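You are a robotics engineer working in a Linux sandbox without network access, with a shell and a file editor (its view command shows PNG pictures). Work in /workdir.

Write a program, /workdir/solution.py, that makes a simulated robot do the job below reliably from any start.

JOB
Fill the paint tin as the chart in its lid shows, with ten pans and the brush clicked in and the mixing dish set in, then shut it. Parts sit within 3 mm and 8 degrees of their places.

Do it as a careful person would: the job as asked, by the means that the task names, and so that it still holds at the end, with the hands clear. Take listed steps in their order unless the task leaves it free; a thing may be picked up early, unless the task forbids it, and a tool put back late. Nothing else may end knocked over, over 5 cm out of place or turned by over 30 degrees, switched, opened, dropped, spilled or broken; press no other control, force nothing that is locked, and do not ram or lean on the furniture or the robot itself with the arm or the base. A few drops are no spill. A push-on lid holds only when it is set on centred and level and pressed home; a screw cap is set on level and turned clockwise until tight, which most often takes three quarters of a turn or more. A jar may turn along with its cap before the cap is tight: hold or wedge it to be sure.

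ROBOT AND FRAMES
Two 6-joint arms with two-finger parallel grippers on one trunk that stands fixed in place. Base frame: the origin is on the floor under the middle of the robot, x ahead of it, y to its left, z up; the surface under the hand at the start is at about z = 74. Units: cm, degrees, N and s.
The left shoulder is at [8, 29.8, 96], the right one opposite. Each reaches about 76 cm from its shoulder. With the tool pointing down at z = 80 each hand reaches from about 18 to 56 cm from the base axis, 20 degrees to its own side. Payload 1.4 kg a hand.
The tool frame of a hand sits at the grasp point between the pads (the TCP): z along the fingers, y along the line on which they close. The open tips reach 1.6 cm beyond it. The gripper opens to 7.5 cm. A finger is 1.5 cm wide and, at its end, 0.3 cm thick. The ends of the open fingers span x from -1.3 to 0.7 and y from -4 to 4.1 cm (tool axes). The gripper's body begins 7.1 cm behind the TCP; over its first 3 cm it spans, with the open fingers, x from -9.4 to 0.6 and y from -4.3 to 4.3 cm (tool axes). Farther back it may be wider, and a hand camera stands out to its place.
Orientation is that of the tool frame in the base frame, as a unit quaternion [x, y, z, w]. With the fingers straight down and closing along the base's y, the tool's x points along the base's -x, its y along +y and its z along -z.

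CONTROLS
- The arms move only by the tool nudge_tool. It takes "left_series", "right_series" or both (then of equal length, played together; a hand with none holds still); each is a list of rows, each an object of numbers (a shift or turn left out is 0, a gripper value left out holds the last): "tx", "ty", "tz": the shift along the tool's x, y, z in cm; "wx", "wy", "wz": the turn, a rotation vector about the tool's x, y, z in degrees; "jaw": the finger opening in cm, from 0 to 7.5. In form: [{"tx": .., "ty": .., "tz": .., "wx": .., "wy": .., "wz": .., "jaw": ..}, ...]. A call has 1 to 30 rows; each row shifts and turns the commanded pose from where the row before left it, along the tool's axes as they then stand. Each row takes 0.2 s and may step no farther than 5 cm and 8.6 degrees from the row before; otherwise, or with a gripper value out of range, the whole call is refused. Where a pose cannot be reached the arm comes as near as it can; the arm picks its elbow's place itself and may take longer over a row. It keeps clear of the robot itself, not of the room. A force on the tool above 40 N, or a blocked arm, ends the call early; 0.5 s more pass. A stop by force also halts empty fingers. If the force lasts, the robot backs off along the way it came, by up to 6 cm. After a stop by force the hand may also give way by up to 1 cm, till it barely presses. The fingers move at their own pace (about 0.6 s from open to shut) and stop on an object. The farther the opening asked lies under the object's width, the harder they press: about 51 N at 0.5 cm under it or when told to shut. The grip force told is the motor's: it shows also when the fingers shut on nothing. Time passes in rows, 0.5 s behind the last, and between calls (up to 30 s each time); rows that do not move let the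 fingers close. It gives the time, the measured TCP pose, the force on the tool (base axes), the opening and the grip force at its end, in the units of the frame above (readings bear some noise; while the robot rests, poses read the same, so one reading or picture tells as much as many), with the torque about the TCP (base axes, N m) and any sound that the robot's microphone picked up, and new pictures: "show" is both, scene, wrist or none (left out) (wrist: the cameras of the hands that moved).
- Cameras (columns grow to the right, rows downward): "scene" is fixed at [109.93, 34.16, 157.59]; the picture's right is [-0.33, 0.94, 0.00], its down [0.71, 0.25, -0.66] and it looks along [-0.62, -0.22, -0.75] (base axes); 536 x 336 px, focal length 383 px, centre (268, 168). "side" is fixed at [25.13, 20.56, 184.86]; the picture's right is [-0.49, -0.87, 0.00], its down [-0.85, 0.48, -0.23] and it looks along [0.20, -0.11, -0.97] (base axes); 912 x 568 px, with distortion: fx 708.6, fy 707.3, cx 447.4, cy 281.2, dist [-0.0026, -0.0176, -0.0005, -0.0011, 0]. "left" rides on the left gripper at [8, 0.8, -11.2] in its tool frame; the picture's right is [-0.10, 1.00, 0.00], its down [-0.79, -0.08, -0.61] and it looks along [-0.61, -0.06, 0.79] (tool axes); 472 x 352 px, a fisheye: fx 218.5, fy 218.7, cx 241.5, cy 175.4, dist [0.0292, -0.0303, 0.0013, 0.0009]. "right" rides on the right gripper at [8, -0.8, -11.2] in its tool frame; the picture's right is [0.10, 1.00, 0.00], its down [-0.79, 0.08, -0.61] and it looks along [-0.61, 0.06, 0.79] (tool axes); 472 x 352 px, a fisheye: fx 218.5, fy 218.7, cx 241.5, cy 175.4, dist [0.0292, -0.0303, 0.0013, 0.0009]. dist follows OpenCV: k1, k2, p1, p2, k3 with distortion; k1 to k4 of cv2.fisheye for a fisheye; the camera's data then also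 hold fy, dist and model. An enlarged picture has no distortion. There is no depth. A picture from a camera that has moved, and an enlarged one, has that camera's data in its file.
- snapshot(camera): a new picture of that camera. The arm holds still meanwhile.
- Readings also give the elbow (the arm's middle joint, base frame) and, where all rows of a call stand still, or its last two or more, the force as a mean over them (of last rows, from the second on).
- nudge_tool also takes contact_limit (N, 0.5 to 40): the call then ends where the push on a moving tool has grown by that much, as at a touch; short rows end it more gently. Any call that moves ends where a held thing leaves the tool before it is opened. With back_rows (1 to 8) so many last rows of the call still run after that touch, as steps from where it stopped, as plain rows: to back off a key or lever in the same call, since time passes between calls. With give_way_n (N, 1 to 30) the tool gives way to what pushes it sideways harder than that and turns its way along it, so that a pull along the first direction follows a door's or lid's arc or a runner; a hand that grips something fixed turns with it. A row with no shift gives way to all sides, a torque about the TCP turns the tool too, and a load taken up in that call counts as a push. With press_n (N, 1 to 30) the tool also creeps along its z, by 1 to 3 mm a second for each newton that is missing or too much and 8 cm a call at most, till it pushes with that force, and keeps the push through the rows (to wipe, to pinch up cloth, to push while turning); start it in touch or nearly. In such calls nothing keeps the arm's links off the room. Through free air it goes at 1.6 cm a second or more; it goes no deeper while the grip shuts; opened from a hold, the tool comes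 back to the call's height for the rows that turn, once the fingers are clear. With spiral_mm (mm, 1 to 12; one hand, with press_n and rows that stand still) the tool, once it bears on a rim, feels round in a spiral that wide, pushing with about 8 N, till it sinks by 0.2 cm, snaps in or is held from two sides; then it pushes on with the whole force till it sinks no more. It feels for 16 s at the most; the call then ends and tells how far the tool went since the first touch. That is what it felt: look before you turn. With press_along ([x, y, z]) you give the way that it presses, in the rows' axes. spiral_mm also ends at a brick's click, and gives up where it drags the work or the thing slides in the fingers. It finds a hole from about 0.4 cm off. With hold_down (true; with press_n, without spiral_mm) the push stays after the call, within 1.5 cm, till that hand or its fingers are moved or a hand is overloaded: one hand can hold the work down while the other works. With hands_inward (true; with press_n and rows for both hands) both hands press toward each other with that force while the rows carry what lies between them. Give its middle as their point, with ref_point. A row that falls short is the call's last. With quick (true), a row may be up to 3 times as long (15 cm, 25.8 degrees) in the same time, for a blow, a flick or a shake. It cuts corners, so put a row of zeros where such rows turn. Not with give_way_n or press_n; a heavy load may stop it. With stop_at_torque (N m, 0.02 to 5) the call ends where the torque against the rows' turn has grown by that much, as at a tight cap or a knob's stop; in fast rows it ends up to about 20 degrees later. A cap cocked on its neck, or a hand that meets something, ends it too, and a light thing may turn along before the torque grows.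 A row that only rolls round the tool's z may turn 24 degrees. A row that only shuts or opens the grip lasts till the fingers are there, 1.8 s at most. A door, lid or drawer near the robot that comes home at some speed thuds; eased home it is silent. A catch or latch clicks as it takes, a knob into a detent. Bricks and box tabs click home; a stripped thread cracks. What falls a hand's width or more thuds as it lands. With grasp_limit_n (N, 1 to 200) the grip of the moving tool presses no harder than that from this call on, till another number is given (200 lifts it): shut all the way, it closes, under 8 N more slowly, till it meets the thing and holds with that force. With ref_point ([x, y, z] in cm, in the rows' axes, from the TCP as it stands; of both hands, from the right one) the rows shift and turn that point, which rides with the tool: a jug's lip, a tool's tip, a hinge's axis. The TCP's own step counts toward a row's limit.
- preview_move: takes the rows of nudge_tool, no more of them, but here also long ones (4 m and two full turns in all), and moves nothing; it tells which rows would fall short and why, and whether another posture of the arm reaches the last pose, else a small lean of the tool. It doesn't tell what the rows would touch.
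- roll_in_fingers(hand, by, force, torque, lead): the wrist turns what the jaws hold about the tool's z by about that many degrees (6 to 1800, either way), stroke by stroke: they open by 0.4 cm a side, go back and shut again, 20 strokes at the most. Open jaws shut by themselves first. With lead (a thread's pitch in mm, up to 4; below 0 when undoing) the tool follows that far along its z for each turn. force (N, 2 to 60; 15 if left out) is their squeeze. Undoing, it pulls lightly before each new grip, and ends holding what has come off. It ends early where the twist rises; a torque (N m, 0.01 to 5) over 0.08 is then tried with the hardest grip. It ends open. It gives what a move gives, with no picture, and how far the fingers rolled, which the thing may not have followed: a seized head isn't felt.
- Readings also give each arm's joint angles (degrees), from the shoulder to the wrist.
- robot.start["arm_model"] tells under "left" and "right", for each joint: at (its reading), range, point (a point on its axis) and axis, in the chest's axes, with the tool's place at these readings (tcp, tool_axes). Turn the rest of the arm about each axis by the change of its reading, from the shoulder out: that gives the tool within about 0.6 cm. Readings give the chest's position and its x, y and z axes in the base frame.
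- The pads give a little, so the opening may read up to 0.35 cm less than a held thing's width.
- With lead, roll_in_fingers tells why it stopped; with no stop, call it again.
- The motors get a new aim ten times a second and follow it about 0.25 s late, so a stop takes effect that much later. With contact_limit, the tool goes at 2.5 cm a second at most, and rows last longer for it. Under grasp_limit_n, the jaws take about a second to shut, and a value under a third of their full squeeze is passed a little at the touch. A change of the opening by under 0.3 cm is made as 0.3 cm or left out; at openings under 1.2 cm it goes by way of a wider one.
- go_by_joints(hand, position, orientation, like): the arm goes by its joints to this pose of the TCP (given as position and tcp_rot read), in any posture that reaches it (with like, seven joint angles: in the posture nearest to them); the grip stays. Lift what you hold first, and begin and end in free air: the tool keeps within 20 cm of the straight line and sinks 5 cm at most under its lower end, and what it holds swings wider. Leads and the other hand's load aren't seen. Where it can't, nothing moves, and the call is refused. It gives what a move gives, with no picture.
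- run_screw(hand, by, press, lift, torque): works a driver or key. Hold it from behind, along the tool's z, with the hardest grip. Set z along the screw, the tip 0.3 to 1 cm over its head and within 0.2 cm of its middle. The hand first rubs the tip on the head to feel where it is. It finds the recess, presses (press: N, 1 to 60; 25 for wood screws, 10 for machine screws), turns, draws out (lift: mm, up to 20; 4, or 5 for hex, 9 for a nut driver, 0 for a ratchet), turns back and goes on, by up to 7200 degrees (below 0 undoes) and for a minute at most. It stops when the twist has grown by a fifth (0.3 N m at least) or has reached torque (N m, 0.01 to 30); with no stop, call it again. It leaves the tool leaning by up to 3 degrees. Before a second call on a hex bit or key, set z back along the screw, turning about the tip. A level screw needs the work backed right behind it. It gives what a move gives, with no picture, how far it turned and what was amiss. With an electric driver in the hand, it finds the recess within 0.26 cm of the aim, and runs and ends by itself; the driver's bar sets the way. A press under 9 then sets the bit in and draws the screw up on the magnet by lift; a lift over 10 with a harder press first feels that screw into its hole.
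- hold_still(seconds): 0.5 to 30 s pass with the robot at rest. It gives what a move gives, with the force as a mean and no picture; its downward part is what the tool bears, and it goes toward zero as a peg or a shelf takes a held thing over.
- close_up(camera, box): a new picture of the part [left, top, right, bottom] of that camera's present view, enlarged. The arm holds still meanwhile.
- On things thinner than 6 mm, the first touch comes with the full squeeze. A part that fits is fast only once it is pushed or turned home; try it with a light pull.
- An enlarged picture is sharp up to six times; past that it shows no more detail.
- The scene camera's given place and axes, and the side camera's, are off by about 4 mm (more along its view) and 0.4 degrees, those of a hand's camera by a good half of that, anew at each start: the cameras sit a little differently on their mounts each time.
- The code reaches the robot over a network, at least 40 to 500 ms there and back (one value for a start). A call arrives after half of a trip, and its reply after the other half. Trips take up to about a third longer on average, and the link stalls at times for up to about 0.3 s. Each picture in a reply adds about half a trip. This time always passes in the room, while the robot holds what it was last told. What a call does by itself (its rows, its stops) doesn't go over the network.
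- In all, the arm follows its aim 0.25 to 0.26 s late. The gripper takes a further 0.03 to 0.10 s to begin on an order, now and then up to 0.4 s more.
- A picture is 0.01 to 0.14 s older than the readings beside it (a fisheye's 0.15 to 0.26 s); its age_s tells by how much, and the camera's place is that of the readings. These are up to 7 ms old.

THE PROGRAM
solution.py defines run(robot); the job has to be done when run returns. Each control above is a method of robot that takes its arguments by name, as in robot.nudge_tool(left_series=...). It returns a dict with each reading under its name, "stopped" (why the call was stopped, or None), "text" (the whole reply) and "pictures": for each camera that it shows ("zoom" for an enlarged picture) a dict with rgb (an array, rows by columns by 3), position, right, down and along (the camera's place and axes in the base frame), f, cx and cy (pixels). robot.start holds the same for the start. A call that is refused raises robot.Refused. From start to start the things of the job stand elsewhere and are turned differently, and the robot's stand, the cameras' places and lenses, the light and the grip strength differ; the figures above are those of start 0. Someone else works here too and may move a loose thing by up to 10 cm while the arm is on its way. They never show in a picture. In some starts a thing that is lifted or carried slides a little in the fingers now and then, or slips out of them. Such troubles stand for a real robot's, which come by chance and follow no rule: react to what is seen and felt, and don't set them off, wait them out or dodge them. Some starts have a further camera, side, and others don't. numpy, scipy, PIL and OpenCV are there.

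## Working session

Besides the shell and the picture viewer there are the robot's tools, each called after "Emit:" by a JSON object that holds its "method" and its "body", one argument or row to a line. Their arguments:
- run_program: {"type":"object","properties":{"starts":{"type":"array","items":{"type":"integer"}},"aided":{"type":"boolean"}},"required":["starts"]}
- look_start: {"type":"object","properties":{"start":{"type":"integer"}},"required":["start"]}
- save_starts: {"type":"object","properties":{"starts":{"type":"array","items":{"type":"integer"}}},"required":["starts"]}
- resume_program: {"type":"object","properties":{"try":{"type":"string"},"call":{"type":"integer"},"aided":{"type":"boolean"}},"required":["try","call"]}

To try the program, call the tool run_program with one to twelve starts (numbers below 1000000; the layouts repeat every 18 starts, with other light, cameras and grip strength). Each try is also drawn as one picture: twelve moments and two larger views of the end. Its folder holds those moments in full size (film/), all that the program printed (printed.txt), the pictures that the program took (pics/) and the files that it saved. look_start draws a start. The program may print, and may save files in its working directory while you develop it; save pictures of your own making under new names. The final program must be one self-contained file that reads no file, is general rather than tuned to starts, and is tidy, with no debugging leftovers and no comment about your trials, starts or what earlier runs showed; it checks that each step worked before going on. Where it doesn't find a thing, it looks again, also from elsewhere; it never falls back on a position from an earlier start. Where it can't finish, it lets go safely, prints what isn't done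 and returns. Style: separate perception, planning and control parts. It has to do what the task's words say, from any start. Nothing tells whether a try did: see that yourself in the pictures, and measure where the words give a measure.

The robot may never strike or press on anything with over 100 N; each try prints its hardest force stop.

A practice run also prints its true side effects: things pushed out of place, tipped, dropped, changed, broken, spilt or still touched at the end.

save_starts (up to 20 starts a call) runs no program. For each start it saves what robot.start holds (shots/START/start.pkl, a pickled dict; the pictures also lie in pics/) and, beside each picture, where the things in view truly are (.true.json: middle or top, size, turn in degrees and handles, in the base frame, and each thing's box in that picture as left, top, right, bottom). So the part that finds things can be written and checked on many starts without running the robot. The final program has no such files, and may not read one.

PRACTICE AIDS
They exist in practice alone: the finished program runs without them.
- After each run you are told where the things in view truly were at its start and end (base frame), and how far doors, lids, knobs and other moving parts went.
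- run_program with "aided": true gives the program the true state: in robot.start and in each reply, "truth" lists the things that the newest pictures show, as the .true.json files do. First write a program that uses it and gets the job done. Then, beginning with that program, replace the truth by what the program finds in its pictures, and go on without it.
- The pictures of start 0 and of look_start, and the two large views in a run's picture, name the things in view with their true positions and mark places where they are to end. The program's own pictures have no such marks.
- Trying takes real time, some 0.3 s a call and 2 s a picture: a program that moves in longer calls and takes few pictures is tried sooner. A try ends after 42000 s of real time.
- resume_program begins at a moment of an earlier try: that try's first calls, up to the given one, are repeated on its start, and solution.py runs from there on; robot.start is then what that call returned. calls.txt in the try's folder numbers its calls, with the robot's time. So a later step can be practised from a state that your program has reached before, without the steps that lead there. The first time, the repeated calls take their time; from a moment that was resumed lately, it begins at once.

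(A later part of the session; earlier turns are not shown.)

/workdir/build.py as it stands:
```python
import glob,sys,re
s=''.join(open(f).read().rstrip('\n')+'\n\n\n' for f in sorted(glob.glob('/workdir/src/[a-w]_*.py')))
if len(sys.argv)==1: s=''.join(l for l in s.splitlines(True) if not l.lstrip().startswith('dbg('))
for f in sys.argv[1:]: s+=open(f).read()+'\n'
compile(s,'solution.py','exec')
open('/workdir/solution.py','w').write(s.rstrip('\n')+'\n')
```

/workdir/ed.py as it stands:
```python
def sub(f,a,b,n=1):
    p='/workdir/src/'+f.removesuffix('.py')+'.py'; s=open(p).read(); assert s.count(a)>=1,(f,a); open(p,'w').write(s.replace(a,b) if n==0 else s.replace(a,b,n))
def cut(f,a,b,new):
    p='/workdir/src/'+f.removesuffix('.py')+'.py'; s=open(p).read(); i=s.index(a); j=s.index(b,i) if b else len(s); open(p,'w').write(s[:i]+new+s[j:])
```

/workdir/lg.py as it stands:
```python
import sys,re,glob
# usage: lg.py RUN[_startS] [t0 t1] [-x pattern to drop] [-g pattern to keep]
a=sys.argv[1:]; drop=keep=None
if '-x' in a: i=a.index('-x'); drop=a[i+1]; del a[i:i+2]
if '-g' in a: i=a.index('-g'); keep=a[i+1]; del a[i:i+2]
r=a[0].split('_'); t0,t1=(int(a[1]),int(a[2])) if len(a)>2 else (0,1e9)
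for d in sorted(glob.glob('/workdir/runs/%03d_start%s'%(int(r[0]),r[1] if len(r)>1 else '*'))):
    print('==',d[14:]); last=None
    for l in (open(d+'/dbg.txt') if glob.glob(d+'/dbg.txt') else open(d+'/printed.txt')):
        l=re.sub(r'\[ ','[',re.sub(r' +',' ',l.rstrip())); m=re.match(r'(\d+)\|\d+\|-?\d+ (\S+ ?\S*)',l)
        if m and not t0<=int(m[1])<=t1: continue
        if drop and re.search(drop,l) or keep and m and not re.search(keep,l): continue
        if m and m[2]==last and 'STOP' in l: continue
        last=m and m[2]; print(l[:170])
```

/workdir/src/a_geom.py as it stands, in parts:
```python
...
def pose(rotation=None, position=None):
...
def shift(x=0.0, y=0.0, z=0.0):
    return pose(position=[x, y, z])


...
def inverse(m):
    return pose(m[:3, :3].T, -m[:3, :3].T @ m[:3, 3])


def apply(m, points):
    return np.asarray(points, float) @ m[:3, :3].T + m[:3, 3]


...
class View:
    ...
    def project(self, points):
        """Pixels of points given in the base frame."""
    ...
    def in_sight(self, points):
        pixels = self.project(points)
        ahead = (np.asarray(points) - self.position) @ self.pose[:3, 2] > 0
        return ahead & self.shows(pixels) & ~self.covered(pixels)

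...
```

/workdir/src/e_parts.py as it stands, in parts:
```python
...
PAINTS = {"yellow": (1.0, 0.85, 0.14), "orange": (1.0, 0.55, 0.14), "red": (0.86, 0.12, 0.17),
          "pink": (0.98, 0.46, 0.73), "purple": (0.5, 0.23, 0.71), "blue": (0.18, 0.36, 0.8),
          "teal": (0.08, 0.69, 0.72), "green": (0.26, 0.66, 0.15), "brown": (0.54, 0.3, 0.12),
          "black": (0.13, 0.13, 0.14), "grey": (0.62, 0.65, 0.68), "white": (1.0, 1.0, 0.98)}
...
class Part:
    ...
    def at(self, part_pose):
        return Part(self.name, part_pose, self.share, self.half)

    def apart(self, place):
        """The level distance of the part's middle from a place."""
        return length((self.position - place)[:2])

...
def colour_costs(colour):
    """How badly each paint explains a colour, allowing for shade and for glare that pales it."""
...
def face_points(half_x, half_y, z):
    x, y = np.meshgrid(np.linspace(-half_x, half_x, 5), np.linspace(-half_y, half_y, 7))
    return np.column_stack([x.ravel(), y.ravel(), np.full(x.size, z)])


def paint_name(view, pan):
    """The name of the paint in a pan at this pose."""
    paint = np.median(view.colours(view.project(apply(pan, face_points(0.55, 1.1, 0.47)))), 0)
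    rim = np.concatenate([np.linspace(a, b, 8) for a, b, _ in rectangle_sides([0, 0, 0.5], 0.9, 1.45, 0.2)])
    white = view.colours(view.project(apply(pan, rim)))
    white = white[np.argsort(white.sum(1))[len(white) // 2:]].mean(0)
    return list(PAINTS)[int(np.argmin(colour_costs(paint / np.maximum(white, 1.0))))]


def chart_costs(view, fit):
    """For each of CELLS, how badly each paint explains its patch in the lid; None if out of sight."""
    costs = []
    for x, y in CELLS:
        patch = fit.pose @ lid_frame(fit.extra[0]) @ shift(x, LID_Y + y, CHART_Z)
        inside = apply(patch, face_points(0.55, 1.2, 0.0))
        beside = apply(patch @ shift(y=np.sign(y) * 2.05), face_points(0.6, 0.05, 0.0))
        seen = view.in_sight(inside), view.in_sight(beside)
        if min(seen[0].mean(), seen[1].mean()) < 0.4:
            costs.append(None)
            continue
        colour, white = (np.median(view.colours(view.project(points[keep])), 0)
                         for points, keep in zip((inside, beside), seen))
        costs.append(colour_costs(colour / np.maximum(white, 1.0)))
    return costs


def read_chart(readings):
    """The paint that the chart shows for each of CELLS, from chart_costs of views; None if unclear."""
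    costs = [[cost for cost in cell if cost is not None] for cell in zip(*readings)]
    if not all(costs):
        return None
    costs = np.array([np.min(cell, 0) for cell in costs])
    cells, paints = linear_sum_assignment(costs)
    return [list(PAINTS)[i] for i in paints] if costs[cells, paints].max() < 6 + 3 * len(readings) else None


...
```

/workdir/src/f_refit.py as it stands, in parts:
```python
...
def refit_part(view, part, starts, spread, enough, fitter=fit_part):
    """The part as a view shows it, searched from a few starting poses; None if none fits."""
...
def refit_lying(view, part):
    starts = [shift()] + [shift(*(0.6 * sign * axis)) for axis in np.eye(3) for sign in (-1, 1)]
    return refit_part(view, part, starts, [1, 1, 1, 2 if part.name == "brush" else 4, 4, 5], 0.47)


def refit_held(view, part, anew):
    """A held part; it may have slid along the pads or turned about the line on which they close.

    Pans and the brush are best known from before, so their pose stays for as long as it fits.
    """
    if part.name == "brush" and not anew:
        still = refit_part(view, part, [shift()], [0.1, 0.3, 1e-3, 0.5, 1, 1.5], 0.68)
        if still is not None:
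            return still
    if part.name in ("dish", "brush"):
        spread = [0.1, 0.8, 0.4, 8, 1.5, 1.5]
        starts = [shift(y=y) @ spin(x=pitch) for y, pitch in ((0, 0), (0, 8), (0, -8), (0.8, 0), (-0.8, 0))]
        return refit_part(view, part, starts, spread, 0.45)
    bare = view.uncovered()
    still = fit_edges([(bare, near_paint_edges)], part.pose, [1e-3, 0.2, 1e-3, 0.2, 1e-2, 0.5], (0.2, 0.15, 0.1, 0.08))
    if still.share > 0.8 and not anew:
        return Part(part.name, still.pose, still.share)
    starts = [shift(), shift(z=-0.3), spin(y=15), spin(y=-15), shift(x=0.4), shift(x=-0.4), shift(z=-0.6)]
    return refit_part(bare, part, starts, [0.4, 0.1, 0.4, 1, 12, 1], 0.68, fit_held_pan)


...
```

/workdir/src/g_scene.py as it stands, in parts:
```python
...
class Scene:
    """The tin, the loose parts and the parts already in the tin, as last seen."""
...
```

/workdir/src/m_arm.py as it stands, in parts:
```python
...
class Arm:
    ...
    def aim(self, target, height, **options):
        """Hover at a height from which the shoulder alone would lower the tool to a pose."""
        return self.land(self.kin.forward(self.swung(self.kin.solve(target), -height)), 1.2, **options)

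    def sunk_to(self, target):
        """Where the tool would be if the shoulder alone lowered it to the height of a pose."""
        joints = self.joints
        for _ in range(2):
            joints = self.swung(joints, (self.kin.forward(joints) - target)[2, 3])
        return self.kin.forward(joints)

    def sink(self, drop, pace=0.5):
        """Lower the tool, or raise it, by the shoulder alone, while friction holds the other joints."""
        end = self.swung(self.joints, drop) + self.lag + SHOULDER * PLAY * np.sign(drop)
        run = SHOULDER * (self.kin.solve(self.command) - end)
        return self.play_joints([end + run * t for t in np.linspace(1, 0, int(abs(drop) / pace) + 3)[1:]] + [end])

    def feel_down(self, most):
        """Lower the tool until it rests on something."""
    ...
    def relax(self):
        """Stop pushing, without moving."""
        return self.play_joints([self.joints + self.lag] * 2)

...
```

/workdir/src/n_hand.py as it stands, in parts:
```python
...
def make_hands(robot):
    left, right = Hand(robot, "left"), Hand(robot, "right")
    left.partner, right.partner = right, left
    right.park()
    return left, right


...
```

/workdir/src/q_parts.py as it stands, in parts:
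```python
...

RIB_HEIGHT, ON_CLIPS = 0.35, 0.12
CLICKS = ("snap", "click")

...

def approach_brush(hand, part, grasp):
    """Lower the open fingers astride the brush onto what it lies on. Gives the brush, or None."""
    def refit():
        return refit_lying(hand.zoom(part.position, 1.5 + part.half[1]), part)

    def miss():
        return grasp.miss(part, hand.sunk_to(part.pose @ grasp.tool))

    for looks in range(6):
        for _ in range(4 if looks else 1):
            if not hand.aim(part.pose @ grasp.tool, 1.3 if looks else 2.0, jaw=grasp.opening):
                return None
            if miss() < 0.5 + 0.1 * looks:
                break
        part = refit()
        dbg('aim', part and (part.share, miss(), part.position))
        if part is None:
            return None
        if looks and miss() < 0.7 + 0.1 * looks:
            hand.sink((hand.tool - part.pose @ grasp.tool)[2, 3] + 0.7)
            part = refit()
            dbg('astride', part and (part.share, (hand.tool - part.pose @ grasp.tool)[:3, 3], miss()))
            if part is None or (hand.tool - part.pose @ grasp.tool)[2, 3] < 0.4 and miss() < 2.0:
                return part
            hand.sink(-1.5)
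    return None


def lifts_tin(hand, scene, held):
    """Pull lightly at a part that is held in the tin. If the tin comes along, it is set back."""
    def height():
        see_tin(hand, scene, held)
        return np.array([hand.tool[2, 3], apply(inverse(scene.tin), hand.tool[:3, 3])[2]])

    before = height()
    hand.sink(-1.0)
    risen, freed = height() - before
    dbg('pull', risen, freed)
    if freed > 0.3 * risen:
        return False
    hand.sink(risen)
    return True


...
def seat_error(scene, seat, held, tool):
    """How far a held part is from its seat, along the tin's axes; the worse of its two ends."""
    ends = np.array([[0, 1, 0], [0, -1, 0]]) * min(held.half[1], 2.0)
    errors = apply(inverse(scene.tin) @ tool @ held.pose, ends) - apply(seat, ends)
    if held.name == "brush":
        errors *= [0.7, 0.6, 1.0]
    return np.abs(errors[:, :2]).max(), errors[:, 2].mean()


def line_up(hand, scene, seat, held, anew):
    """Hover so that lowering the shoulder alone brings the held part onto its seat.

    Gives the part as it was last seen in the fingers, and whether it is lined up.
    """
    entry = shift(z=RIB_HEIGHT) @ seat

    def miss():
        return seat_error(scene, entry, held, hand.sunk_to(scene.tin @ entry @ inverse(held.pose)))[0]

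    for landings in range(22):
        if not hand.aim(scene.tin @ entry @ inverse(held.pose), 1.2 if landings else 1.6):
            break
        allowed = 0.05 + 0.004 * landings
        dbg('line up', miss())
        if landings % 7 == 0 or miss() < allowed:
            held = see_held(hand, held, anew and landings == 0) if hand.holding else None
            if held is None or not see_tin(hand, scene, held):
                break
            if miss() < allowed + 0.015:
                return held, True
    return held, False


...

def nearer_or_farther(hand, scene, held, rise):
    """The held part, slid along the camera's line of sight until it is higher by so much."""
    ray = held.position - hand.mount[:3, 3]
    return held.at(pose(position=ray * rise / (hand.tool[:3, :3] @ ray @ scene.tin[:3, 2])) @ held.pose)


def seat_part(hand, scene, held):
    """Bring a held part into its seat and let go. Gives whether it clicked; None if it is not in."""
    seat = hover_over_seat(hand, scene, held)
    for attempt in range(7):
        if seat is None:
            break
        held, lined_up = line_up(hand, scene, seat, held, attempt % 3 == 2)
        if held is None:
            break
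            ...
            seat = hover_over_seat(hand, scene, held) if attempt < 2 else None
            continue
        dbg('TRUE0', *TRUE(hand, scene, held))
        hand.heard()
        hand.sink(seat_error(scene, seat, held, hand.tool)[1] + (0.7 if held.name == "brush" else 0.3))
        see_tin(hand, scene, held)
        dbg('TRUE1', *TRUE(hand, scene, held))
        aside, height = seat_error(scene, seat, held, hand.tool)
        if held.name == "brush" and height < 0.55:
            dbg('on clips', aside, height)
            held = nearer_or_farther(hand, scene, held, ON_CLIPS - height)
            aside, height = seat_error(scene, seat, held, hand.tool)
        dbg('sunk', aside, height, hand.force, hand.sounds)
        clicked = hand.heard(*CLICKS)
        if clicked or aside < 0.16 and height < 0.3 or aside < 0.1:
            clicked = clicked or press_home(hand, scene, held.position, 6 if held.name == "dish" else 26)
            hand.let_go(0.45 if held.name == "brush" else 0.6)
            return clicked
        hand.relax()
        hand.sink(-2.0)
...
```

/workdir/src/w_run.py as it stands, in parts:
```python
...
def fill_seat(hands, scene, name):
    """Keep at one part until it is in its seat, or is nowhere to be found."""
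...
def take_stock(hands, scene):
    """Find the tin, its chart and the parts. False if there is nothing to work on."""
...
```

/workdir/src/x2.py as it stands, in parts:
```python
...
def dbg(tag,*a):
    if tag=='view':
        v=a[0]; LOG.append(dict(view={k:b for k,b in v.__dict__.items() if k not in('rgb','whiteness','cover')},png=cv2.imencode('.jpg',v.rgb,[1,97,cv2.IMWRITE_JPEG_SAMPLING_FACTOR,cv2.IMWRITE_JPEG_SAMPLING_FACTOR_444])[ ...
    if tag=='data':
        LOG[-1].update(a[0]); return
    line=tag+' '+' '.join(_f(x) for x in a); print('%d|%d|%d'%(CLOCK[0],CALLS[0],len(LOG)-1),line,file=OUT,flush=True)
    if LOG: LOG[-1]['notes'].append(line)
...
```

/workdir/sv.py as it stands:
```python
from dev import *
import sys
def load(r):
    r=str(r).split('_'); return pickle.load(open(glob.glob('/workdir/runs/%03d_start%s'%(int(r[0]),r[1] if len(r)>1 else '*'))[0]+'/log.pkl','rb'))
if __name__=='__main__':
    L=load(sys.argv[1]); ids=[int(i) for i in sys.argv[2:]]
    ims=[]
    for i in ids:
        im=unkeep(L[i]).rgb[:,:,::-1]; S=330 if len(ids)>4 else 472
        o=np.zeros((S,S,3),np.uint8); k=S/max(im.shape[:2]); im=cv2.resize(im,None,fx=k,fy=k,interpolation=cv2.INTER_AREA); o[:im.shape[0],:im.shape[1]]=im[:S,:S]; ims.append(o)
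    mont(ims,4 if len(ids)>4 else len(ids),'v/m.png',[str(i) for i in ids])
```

View /workdir/v/m.png

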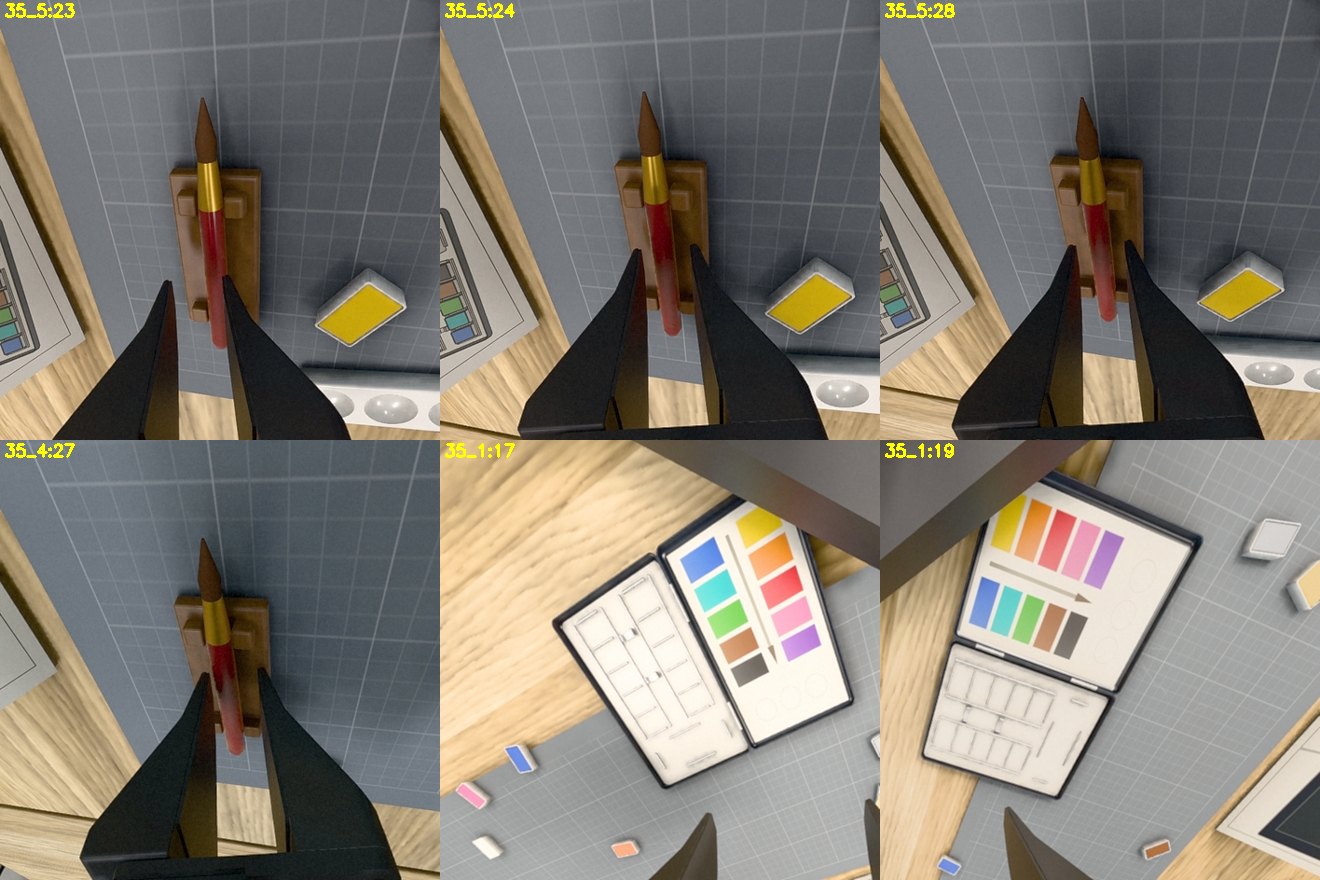

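```bash
cd /workdir && cat > p4.py <<'E'
from ed import *
sub('e_parts','''        beside = apply(patch @ shift(y=np.sign(y) * 2.05), face_points(0.6, 0.05, 0.0))
        seen = view.in_sight(inside), view.in_sight(beside)
        if min(seen[0].mean(), seen[1].mean()) < 0.4:
            costs.append(None)
            continue
        colour, white = (np.median(view.colours(view.project(points[keep])), 0)
                         for points, keep in zip((inside, beside), seen))
        costs.append(colour_costs(colour / np.maximum(white, 1.0)))
''','''        beside = np.concatenate([apply(patch, face_points(0.6, 0.05, 0.0) + [0, end, 0]) for end in (-2.0, 2.0)])
        seen = view.in_sight(inside), view.in_sight(beside)
        if min(seen[0].mean(), seen[1].mean()) < 0.4:
            costs.append(None)
            continue
        colours, whites = (view.colours(view.project(points[keep])) for points, keep in zip((inside, beside), seen))
        costs.append(colour_costs(np.median(colours, 0) / lighter_half(whites)))
''')
sub('e_parts','''    white = view.colours(view.project(apply(pan, rim)))
    white = white[np.argsort(white.sum(1))[len(white) // 2:]].mean(0)
    return list(PAINTS)[int(np.argmin(colour_costs(paint / np.maximum(white, 1.0))))]
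''','''    white = lighter_half(view.colours(view.project(apply(pan, rim))))
    return list(PAINTS)[int(np.argmin(colour_costs(paint / white)))]
''')
sub('e_parts','''def paint_name(view, pan):''','''def lighter_half(colours):
    return np.maximum(colours[np.argsort(colours.sum(1))[len(colours) // 2:]].mean(0), 1.0)


def paint_name(view, pan):''')
sub('e_parts','costs[cells, paints].max() < 6 + 3 * len(readings) else','costs[cells, paints].max() < 4 + 6 * len(readings) else')
sub('e_parts','''    def apart(self, place):''','''    def slid(self, eye, rise):
        """The part, moved along the line of sight from an eye until it is higher by so much."""
        ray = self.position - eye
        return self.at(pose(position=ray * rise / ray[2]) @ self.pose)

    def apart(self, place):''')
sub('f_refit','''def refit_held(view, part, anew):''','''def refit_brush_at_height(view, part):
    """The brush, where touch has told its height; one picture alone tells that badly."""
    return refit_part(view, part, [shift()], [0.15, 0.4, 1e-3, 2.5, 1, 1.5], 0.6)


def refit_held(view, part, anew):''')
sub('f_refit','''    if part.name == "brush" and not anew:
        still = refit_part(view, part, [shift()], [0.1, 0.3, 1e-3, 0.5, 1, 1.5], 0.68)
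        if still is not None:
            return still
''','''    still = refit_brush_at_height(view, part) if part.name == "brush" else None
    if still is not None:
        return still
''')
cut('q_parts','def approach_brush(','def lifts_tin(','''def approach_brush(hand, part, grasp):
    """Lower the open fingers astride the brush onto what it lies on. Gives the brush, or None."""
    def zoom():
        return hand.zoom(part.position, 1.5 + part.half[1])

    def miss():
        return grasp.miss(part, hand.sunk_to(part.pose @ grasp.tool))

    def height():
        return (hand.tool - part.pose @ grasp.tool)[2, 3] + BRUSH_DEPTH_LEFT

    for looks in range(6):
        for _ in range(4 if looks else 1):
            if not hand.aim(part.pose @ grasp.tool, 1.3 if looks else 2.0, jaw=grasp.opening):
                return None
            if miss() < 0.5 + 0.1 * looks:
                break
        part = refit_lying(zoom(), part)
        dbg('aim', part and (part.share, miss(), part.position))
        if part is None:
            return None
        if looks and miss() < 0.7 + 0.1 * looks:
            hand.sink(height())
            hand.feel_down(2.0)
            view = zoom()
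            part = refit_lying(view, part)
            dbg('astride', part and (part.share, (hand.tool - part.pose @ grasp.tool)[:3, 3], miss(), hand.force))
            if part is None:
                return None
            if height() < 0.5 and miss() < 2.0:
                return refit_brush_at_height(view, part.slid(view.position, max(height(), -0.7))) or part
            hand.relax()
            hand.sink(-1.5)
    return None


''')
sub('q_parts','''RIB_HEIGHT, ON_CLIPS = 0.35, 0.12
''','''# Heights over the seat at which a pan meets the ribs, the brush meets its clips, and the brush rests in them.
ON_RIBS, AT_CLIPS, IN_CLIPS = 0.35, 0.45, 0.12
BRUSH_DEPTH_LEFT = 0.14
''')
sub('q_parts','entry = shift(z=RIB_HEIGHT) @ seat','entry = shift(z=AT_CLIPS if held.name == "brush" else ON_RIBS) @ seat')
sub('q_parts','errors *= [0.7, 0.6, 1.0]','errors *= [0.65, 0.7, 1.0]')
cut('q_parts','def nearer_or_farther(','def seat_part(','')
sub('q_parts','''            held = nearer_or_farther(hand, scene, held, ON_CLIPS - height)
''','''            resting = held.at(hand.tool @ held.pose).slid((hand.tool @ hand.mount)[:3, 3], IN_CLIPS - height)
            held = held.at(inverse(hand.tool) @ resting.pose)
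''')
sub('q_parts','if held.name == "brush" and height < 0.55:','if held.name == "brush" and height < 0.45:')
E
python3 p4.py && python3 t50.py | awk '{print $1,$2,$4,$7,$8}' | tr '\n' ';' | cut -c1-1500; cat > e.py <<'E'
def run(robot):
    hands, scene = make_hands(robot), Scene()
    take_stock(hands, scene)
    for name in ['brush']+['red','yellow']*(abs(scene.fence[0][1])>.5): fill_seat(hands, scene, name)
E
python3 build.py e.py src/x2.py
```

```text
18 partly   ;18 partly   ;18 max 2.8 11.0 purple~grey;19 partly   ;20 max 1.3 20.1 purple~grey;21 max 2.6 13.2 purple~grey;22 max 3.5 9.4 purple~grey;23 max 1.6 18.2 purple~grey;24 partly   ;24 partly   ;24 max 2.9 13.6 purple~grey;25 max 2.2 17.1 black~grey;26 max 1.5 20.6 purple~grey;28 max 1.3 17.5 purple~grey;29 max 1.4 18.8 purple~grey;30 max 1.1 21.2 purple~grey;31 max 1.1 20.2 purple~grey;33 max 2.9 12.6 purple~grey;34 max 3.1 8.1 purple~grey;35 max 2.6 11.0 purple~grey;025_start2 max 1.9 21.3 purple~grey;027_start0 max 0.7 25.8 purple~grey;027_start17 max 1.3 25.7 purple~grey;027_start2 max 1.9 21.5 purple~grey;027_start9 max 1.8 18.5 purple~grey;028_start0 max 0.8 25.7 purple~grey;028_start17 max 1.1 23.2 purple~grey;028_start9 max 1.9 17.8 purple~grey;029_start0 max 0.7 25.4 purple~grey;029_start15 max 1.5 25.6 purple~grey;029_start8 max 1.7 20.9 brown~grey;030_start0 max 0.7 25.4 purple~grey;030_start15 max 1.4 26.3 purple~grey;031_start0 max 0.8 25.1 purple~grey;031_start15 max 1.5 26.1 purple~grey;031_start2 max 1.9 21.2 purple~grey;032_start3 max 1.6 16.9 purple~grey;032_start4 max 1.3 20.7 purple~grey;032_start5 max 1.2 21.1 purple~grey;035_start3 max 1.6 16.3 purple~grey;035_start4 max 1.2 20.6 purple~grey;035_start5 max 1.3 20.9 purple~grey;
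```

Emit:
{"method": "run_program", "body": {
  "starts": [1,4,5,8],
  "aided": true
}}

```text
start 1: the program crashed; ended at 341 s after 323 calls; force stops 0; side effects: none; picture: runs/036_start1/film.png
truly, at the start (base frame, cm): paint tin middle [31.2, 26.7, 75.4], turned 45.0 degrees; mixing dish middle [15.8, 64.7, 75.3], turned 59.0 degrees; yellow paint pan middle [32.7, 53.4, 75.3], turned 112.0 degrees; orange paint pan middle [52.2, 25.1, 75.3], turned 36.0 degrees; red paint pan middle [11.3, 45.8, 75.3], turned -145.0 degrees; pink paint pan middle [51.5, 6.3, 75.3], turned 147.0 degrees; purple paint pan middle [14.6, 55.9, 75.3], turned 131.0 degrees; blue paint pan middle [44.2, 12.3, 75.3], turned 122.0 degrees; teal paint pan middle [66.6, 26.4, 75.3], turned 21.0 degrees; green paint pan middle [12.2, 51.9, 75.3], turned -122.0 degrees; brown paint pan middle [54.6, 38.2, 75.3], turned -179.0 degrees; black paint pan middle [19.6, 55.9, 75.3], turned 144.0 degrees; pocket brush middle [25.2, 64.5, 75.8], turned -46.0 degrees; paint tin lid middle [22.9, 35.0, 75.4], turned to 180.0 degrees (shut 0.0, open 180.0); grey work mat middle [43.9, 33.6, 74.4], turned -46.0 degrees; grey paint pan middle [27.7, 50.3, 75.3], turned -35.0 degrees
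truly, at the end (base frame, cm): paint tin middle [31.2, 26.7, 75.4], turned 45.0 degrees; mixing dish middle [15.8, 64.7, 75.3], turned 59.0 degrees; yellow paint pan middle [32.7, 53.4, 75.3], turned 112.0 degrees; orange paint pan middle [52.2, 25.1, 75.3], turned 36.0 degrees; red paint pan middle [11.3, 45.8, 75.3], turned -145.0 degrees; pink paint pan middle [51.5, 6.3, 75.3], turned 147.0 degrees; purple paint pan middle [14.6, 55.9, 75.3], turned 131.0 degrees; blue paint pan middle [44.2, 12.3, 75.3], turned 122.0 degrees; teal paint pan middle [66.6, 26.4, 75.3], turned 21.0 degrees; green paint pan middle [12.2, 51.9, 75.3], turned -122.0 degrees; brown paint pan middle [54.6, 38.2, 75.3], turned -179.0 degrees; black paint pan middle [19.6, 55.9, 75.3], turned 144.0 degrees; pocket brush middle [25.2, 64.5, 75.8], turned -46.0 degrees; grey paint pan middle [27.7, 50.3, 75.3], turned -35.0 degrees; paint tin lid middle [22.9, 35.0, 75.4], turned to 180.0 degrees (shut 0.0, open 180.0); brush rest middle [24.6, 65.1, 75.4], turned -46.0 degrees
truly, parts that move: paint tin lid turns from 0 (shut) to 180 (open) degrees: 180 at the start, 180 to 180 on the way, 180 at the end
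Traceback (most recent call last):
  File "solution.py", line 2726, in run
    try: _run(SPY)
         ~~~~^^^^^
  File "solution.py", line 2694, in run
    for name in ['brush']+['red','yellow']*(abs(scene.fence[0][1])>.5): fill_seat(hands, scene, name)
                          ~~~~~~~~~~~~~~~~^^~~~~~~~~~~~~~~~~~~~~~~~~~~
TypeError: can't multiply sequence by non-int of type 'numpy.bool'

start 4: the program crashed; ended at 52 s after 50 calls; force stops 0; side effects: none; picture: runs/036_start4/film.png
truly, at the start (base frame, cm): paint tin middle [51.7, 12.9, 75.4], turned -170.0 degrees; mixing dish middle [62.6, 27.9, 75.3], turned -6.0 degrees; yellow paint pan middle [52.7, 43.0, 75.3], turned -101.0 degrees; orange paint pan middle [56.0, -31.4, 75.3], turned -120.0 degrees; red paint pan middle [66.7, 17.4, 75.3], turned 180.0 degrees; pink paint pan middle [43.0, -8.6, 75.3], turned -30.0 degrees; purple paint pan middle [42.7, 41.7, 75.3], turned 143.0 degrees; blue paint pan middle [39.7, -14.1, 75.3], turned -53.0 degrees; teal paint pan middle [66.0, -13.3, 75.3], turned 157.0 degrees; green paint pan middle [46.9, 44.3, 75.3], turned 10.0 degrees; brown paint pan middle [57.3, -8.0, 75.3], turned -87.0 degrees; black paint pan middle [59.7, 50.1, 75.3], turned -30.0 degrees; pocket brush middle [63.1, 42.1, 75.8], turned -90.0 degrees; white paint pan middle [47.1, -22.8, 75.3], turned -92.0 degrees; grey paint pan middle [54.9, 30.2, 75.3], turned -80.0 degrees; brush rest middle [63.1, 42.9, 75.4], turned -90.0 degrees
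truly, at the end (base frame, cm): paint tin middle [51.7, 12.9, 75.4], turned -170.0 degrees; mixing dish middle [62.6, 27.9, 75.3], turned -6.0 degrees; yellow paint pan middle [52.7, 43.0, 75.3], turned -101.0 degrees; orange paint pan middle [56.0, -31.4, 75.3], turned -120.0 degrees; red paint pan middle [66.7, 17.4, 75.3], turned 180.0 degrees; pink paint pan middle [43.0, -8.6, 75.3], turned -30.0 degrees; purple paint pan middle [42.7, 41.7, 75.3], turned 143.0 degrees; blue paint pan middle [39.7, -14.1, 75.3], turned -53.0 degrees; teal paint pan middle [66.0, -13.3, 75.3], turned 157.0 degrees; green paint pan middle [46.9, 44.3, 75.3], turned 10.0 degrees; brown paint pan middle [57.3, -8.0, 75.3], turned -87.0 degrees; black paint pan middle [59.7, 50.1, 75.3], turned -30.0 degrees; pocket brush middle [63.1, 42.1, 75.8], turned -90.0 degrees; white paint pan middle [47.1, -22.8, 75.3], turned -92.0 degrees; grey paint pan middle [54.9, 30.2, 75.3], turned -80.0 degrees
truly, parts that move: paint tin lid turns from 0 (shut) to 180 (open) degrees: 180 at the start, 180 to 180 on the way, 180 at the end
Traceback (most recent call last):
  File "solution.py", line 2726, in run
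    try: _run(SPY)
         ~~~~^^^^^
  File "solution.py", line 2694, in run
    for name in ['brush']+['red','yellow']*(abs(scene.fence[0][1])>.5): fill_seat(hands, scene, name)
                          ~~~~~~~~~~~~~~~~^^~~~~~~~~~~~~~~~~~~~~~~~~~~
TypeError: can't multiply sequence by non-int of type 'numpy.bool'

start 5: the program crashed; ended at 39 s after 41 calls; force stops 0; side effects: none; picture: runs/036_start5/film.png
truly, at the start (base frame, cm): paint tin middle [39.6, 10.4, 75.4], turned -171.0 degrees; mixing dish middle [56.0, 48.1, 75.3], turned 96.0 degrees; yellow paint pan middle [58.2, 42.7, 75.3], turned 145.0 degrees; orange paint pan middle [60.0, -0.2, 75.3], turned 130.0 degrees; red paint pan middle [55.8, 32.6, 75.3], turned -98.0 degrees; pink paint pan middle [47.7, -31.9, 75.3], turned 121.0 degrees; purple paint pan middle [48.4, 42.5, 75.3], turned -23.0 degrees; blue paint pan middle [41.2, -11.1, 75.3], turned 148.0 degrees; teal paint pan middle [61.7, -7.8, 75.3], turned -93.0 degrees; green paint pan middle [47.6, 34.2, 75.3], turned -1.0 degrees; brown paint pan middle [56.9, -23.1, 75.3], turned -47.0 degrees; black paint pan middle [42.2, 38.3, 75.3], turned 57.0 degrees; pocket brush middle [63.7, 39.8, 75.8], turned -91.0 degrees; white paint pan middle [46.5, -24.7, 75.3], turned -93.0 degrees; grey paint pan middle [55.3, 28.1, 75.3], turned -81.0 degrees; brush rest middle [63.7, 40.6, 75.4], turned -91.0 degrees
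truly, at the end (base frame, cm): paint tin middle [39.6, 10.4, 75.4], turned -171.0 degrees; mixing dish middle [56.0, 48.1, 75.3], turned 96.0 degrees; yellow paint pan middle [58.2, 42.7, 75.3], turned 145.0 degrees; orange paint pan middle [60.0, -0.2, 75.3], turned 130.0 degrees; red paint pan middle [55.8, 32.6, 75.3], turned -98.0 degrees; pink paint pan middle [47.7, -31.9, 75.3], turned 121.0 degrees; purple paint pan middle [48.4, 42.5, 75.3], turned -23.0 degrees; blue paint pan middle [41.2, -11.1, 75.3], turned 148.0 degrees; teal paint pan middle [61.7, -7.8, 75.3], turned -93.0 degrees; green paint pan middle [47.6, 34.2, 75.3], turned -1.0 degrees; brown paint pan middle [56.9, -23.1, 75.3], turned -47.0 degrees; black paint pan middle [42.2, 38.3, 75.3], turned 57.0 degrees; pocket brush middle [63.7, 39.8, 75.8], turned -91.0 degrees; white paint pan middle [46.5, -24.7, 75.3], turned -93.0 degrees; paint tin lid middle [41.5, -1.2, 75.4], turned to 180.0 degrees (shut 0.0, open 180.0); grey work mat middle [54.6, 4.9, 74.4], turned -91.0 degrees
truly, parts that move: paint tin lid turns from 0 (shut) to 180 (open) degrees: 180 at the start, 180 to 180 on the way, 180 at the end
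Traceback (most recent call last):
  File "solution.py", line 2726, in run
    try: _run(SPY)
         ~~~~^^^^^
  File "solution.py", line 2694, in run
    for name in ['brush']+['red','yellow']*(abs(scene.fence[0][1])>.5): fill_seat(hands, scene, name)
                          ~~~~~~~~~~~~~~~~^^~~~~~~~~~~~~~~~~~~~~~~~~~~
TypeError: can't multiply sequence by non-int of type 'numpy.bool'

start 8: the program crashed; ended at 61 s after 60 calls; force stops 0; side effects: none; picture: runs/036_start8/film.png
truly, at the start (base frame, cm): paint tin middle [47.2, 9.3, 75.6], turned 94.0 degrees; mixing dish middle [71.5, 24.3, 75.3], turned 48.0 degrees; yellow paint pan middle [54.5, 23.8, 75.3], turned 27.0 degrees; orange paint pan middle [71.5, -10.5, 75.3], turned 134.0 degrees; red paint pan middle [56.8, 37.0, 75.3], turned 145.0 degrees; pink paint pan middle [48.1, -15.5, 75.3], turned 79.0 degrees; purple paint pan middle [51.6, 39.5, 75.3], turned 9.0 degrees; blue paint pan middle [49.4, -25.8, 75.3], turned 110.0 degrees; teal paint pan middle [58.1, -23.7, 75.3], turned -142.0 degrees; green paint pan middle [44.8, 35.9, 74.9], turned 164.0 degrees; brown paint pan middle [65.1, -26.2, 75.3], turned -118.0 degrees; black paint pan middle [64.1, 33.3, 75.3], turned -163.0 degrees; pocket brush middle [69.2, 35.2, 75.8], turned -90.0 degrees; paint tin lid middle [35.5, 8.5, 74.7], turned to 178.7 degrees (shut 0.0, open 180.0); white paint pan middle [53.6, -29.8, 75.3], turned -91.0 degrees; grey paint pan middle [61.1, 23.3, 75.3], turned -80.0 degrees
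truly, at the end (base frame, cm): paint tin middle [47.2, 9.3, 75.6], turned 94.0 degrees; mixing dish middle [71.5, 24.3, 75.3], turned 48.0 degrees; yellow paint pan middle [54.5, 23.8, 75.3], turned 27.0 degrees; orange paint pan middle [71.5, -10.5, 75.3], turned 134.0 degrees; red paint pan middle [56.8, 37.0, 75.3], turned 145.0 degrees; pink paint pan middle [48.1, -15.5, 75.3], turned 79.0 degrees; purple paint pan middle [51.6, 39.5, 75.3], turned 9.0 degrees; blue paint pan middle [49.4, -25.8, 75.3], turned 110.0 degrees; teal paint pan middle [58.1, -23.7, 75.3], turned -142.0 degrees; green paint pan middle [44.8, 35.9, 74.9], turned 164.0 degrees; brown paint pan middle [65.1, -26.2, 75.3], turned -118.0 degrees; black paint pan middle [64.1, 33.3, 75.3], turned -163.0 degrees; pocket brush middle [69.2, 35.2, 75.8], turned -90.0 degrees; white paint pan middle [53.6, -29.8, 75.3], turned -91.0 degrees
truly, parts that move: paint tin lid turns from 0 (shut) to 180 (open) degrees: 178.7 at the start, 178.7 to 178.7 on the way, 178.7 at the end
Traceback (most recent call last):
  File "solution.py", line 2726, in run
    try: _run(SPY)
         ~~~~^^^^^
  File "solution.py", line 2694, in run
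    for name in ['brush']+['red','yellow']*(abs(scene.fence[0][1])>.5): fill_seat(hands, scene, name)
                          ~~~~~~~~~~~~~~~~^^~~~~~~~~~~~~~~~~~~~~~~~~~~
TypeError: can't multiply sequence by non-int of type 'numpy.bool'
```

```bash
cd /workdir && sed -i 's/(abs(scene.fence\[0\]\[1\])>.5)/int(abs(scene.fence[0][1])>.5)/' e.py; python3 lg.py 36_1 -g "MISS|tin |\(\(" | cut -c1-130 | head -60; python3 lg.py 36 -g MISS
```

```text
== 036_start1
24|18|3 tin None
29|22|5 tin None
39|28|7 tin None
44|32|9 tin None
52|38|11 tin None
57|42|13 tin None
62|46|15 tin None
67|50|17 tin (0.96 394 [30.26 27.4 74.55])
71|54|19 spot [58.57 7.95 75.2 ] 26.70 ((pink 0.89) (blank 0.92))
71|55|20 spot [33.97 55.35 75.2 ] 24.48 ((white 0.84) (yellow 0.82))
71|56|21 spot [52.27 25.65 75.2 ] 23.42 ((orange 0.85))
71|60|25 spot [55.27 38.55 75.2 ] 9.83 ((orange 0.82))
71|62|27 spot [43.27 13.05 75.2 ] 8.90 ((blue 0.78) (pink 0.72))
84|67|30 spot [38.84 32.88 75.2 ] 10.00 ((orange 0.62) (blank 0.88) (blank 0.78))
84|68|31 spot [69.44 25.68 75.2 ] 9.36 ((teal 0.64))
84|69|32 spot [42.44 29.58 75.2 ] 6.07 ((orange 0.64) (blank 0.80) (blank 0.78))
95|75|34 spot [66.46 11.23 75.2 ] 18.14 ((blank 0.72))
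95|76|35 spot [49.36 17.53 75.2 ] 13.86 ((blue 0.81))
113|94|47 spot [17.53 64.25 75.2 ] 8.42 ((dish 0.95) (grey 0.90))
113|96|49 spot [22.33 69.05 75.2 ] 7.44 ((dish 0.92))
124|102|53 spot [58.77 8.22 75.2 ] 25.91 ((pink 0.82) (blank 0.88))
124|106|57 spot [43.47 13.32 75.2 ] 8.91 ((blue 0.79) (pink 0.72))
124|107|58 spot [33.87 20.52 75.2 ] 6.05 ((blue 0.78))
124|108|59 spot [65.37 57.42 75.2 ] 5.43 ((blank 0.70))
124|111|62 spot [39.27 63.12 75.2 ] 3.92 ((yellow 0.86))
124|114|65 spot [39.27 76.32 75.2 ] 3.08 ((yellow 0.59) (blank 0.85))
124|115|66 spot [32.67 14.52 75.2 ] 2.77 ((blue 0.63) (blank 0.80))
141|119|68 spot [60.92 6.83 75.2 ] 26.94 ((pink 0.88) (blank 0.93))
158|135|80 spot [49.37 17.4 75.2 ] 13.52 ((blue 0.85) (blank 0.72))
172|159|102 spot [64.21 -2.8 75.2 ] 3.01 ((blank 0.91))
191|174|113 spot [53.06 38.98 75.2 ] 7.41 ((orange 0.64))
191|176|115 spot [22.76 68.98 75.2 ] 7.32 ((dish 0.91))
191|177|116 spot [43.76 76.48 75.2 ] 6.24 ((blank 0.85))
191|178|117 spot [8.96 66.88 75.2 ] 4.40 ((dish 0.99))
191|182|121 spot [45.26 82.18 75.2 ] 3.70 ((blank 0.85))
206|187|124 spot [47.38 65. 75.2 ] 11.30 ((white 0.76))
206|188|125 spot [25.18 63.5 75.2 ] 10.37 ((brush 0.94) (blank 0.93))
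206|198|135 spot [41.08 55.7 75.2 ] 3.42 ((yellow 0.68) (blank 0.87))
206|199|136 spot [38.08 59.3 75.2 ] 3.21 ((yellow 0.84))
206|200|137 spot [35.98 81.2 75.2 ] 2.48 ((white 0.79))
222|205|140 spot [11.22 51.91 75.2 ] 12.43 ((green 1.00) (red 0.93) (purple 0.93))
222|212|147 spot [39.12 57.61 75.2 ] 3.30 ((yellow 0.86))
222|213|148 spot [51.42 43.81 75.2 ] 2.38 ((orange 0.61))
234|218|151 spot [42.1 12.73 75.2 ] 8.72 ((blue 0.74) (pink 0.73) (blank 0.82))
234|219|152 spot [23.2 69.13 75.2 ] 7.42 ((dish 0.90))
247|231|162 spot [56.55 37.87 75.2 ] 9.42 ((orange 0.64))
247|237|168 spot [29.85 17.47 75.2 ] 3.31 ((blank 0.92) (blank 0.90) (blank 0.89) (blank 0.78) (blank 0.78))
247|239|170 spot [34.65 21.07 75.2 ] 2.85 ((blank 0.97) (blank 0.92) (blank 0.82) (blank 0.78) (blank 0.71))
247|242|173 spot [16.05 25.27 75.2 ] 2.48 ((blank 0.95) (blank 0.87) (blank 0.79))
247|243|174 spot [36.15 35.77 75.2 ] 2.46 ((blank 0.94))
268|250|177 spot [62.62 9.33 75.2 ] 19.49 ((pink 0.87))
268|251|178 spot [47.32 16.53 75.2 ] 11.50 ((blue 0.79))
268|258|185 spot [54.82 3.63 75.2 ] 2.41 ((pink 0.83))
279|262|187 spot [55.62 7.3 75.2 ] 8.89 ((pink 0.79) (pink 0.58))
328|314|233 spot [45.77 -53.54 75.2 ] 3.08 ((blank 0.87))
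328|318|237 spot [31.37 -45.74 75.2 ] 2.65 ((blank 0.75))
328|323|242 MISSING (brown black) ([0.7 0.71 0. ] 69.30)
== 036_start1
328|323|242 MISSING (brown black) ([0.7 0.71 0. ] 69.30)
== 036_start4
51|50|25 MISSING () ([1. 0.06 0. ] 71.38)
== 036_start5
38|41|18 MISSING () ([1. -0. -0.] 66.64)
== 036_start8
59|60|31 MISSING (white dish) ([1. 0. 0.] 75.09)
```

```bash
cd /workdir && python3 lg.py 36_8 -g "tin " | cut -c1-100; python3 sv.py 36_1 18 20 25 33 46 47 125 140 && cp v/m.png v/m1.png; python3 sv.py 36_8 2 3 4 5
```

```text
== 036_start8
20|18|3 tin (0.70 208 [26.39 6.11 72.13])
```

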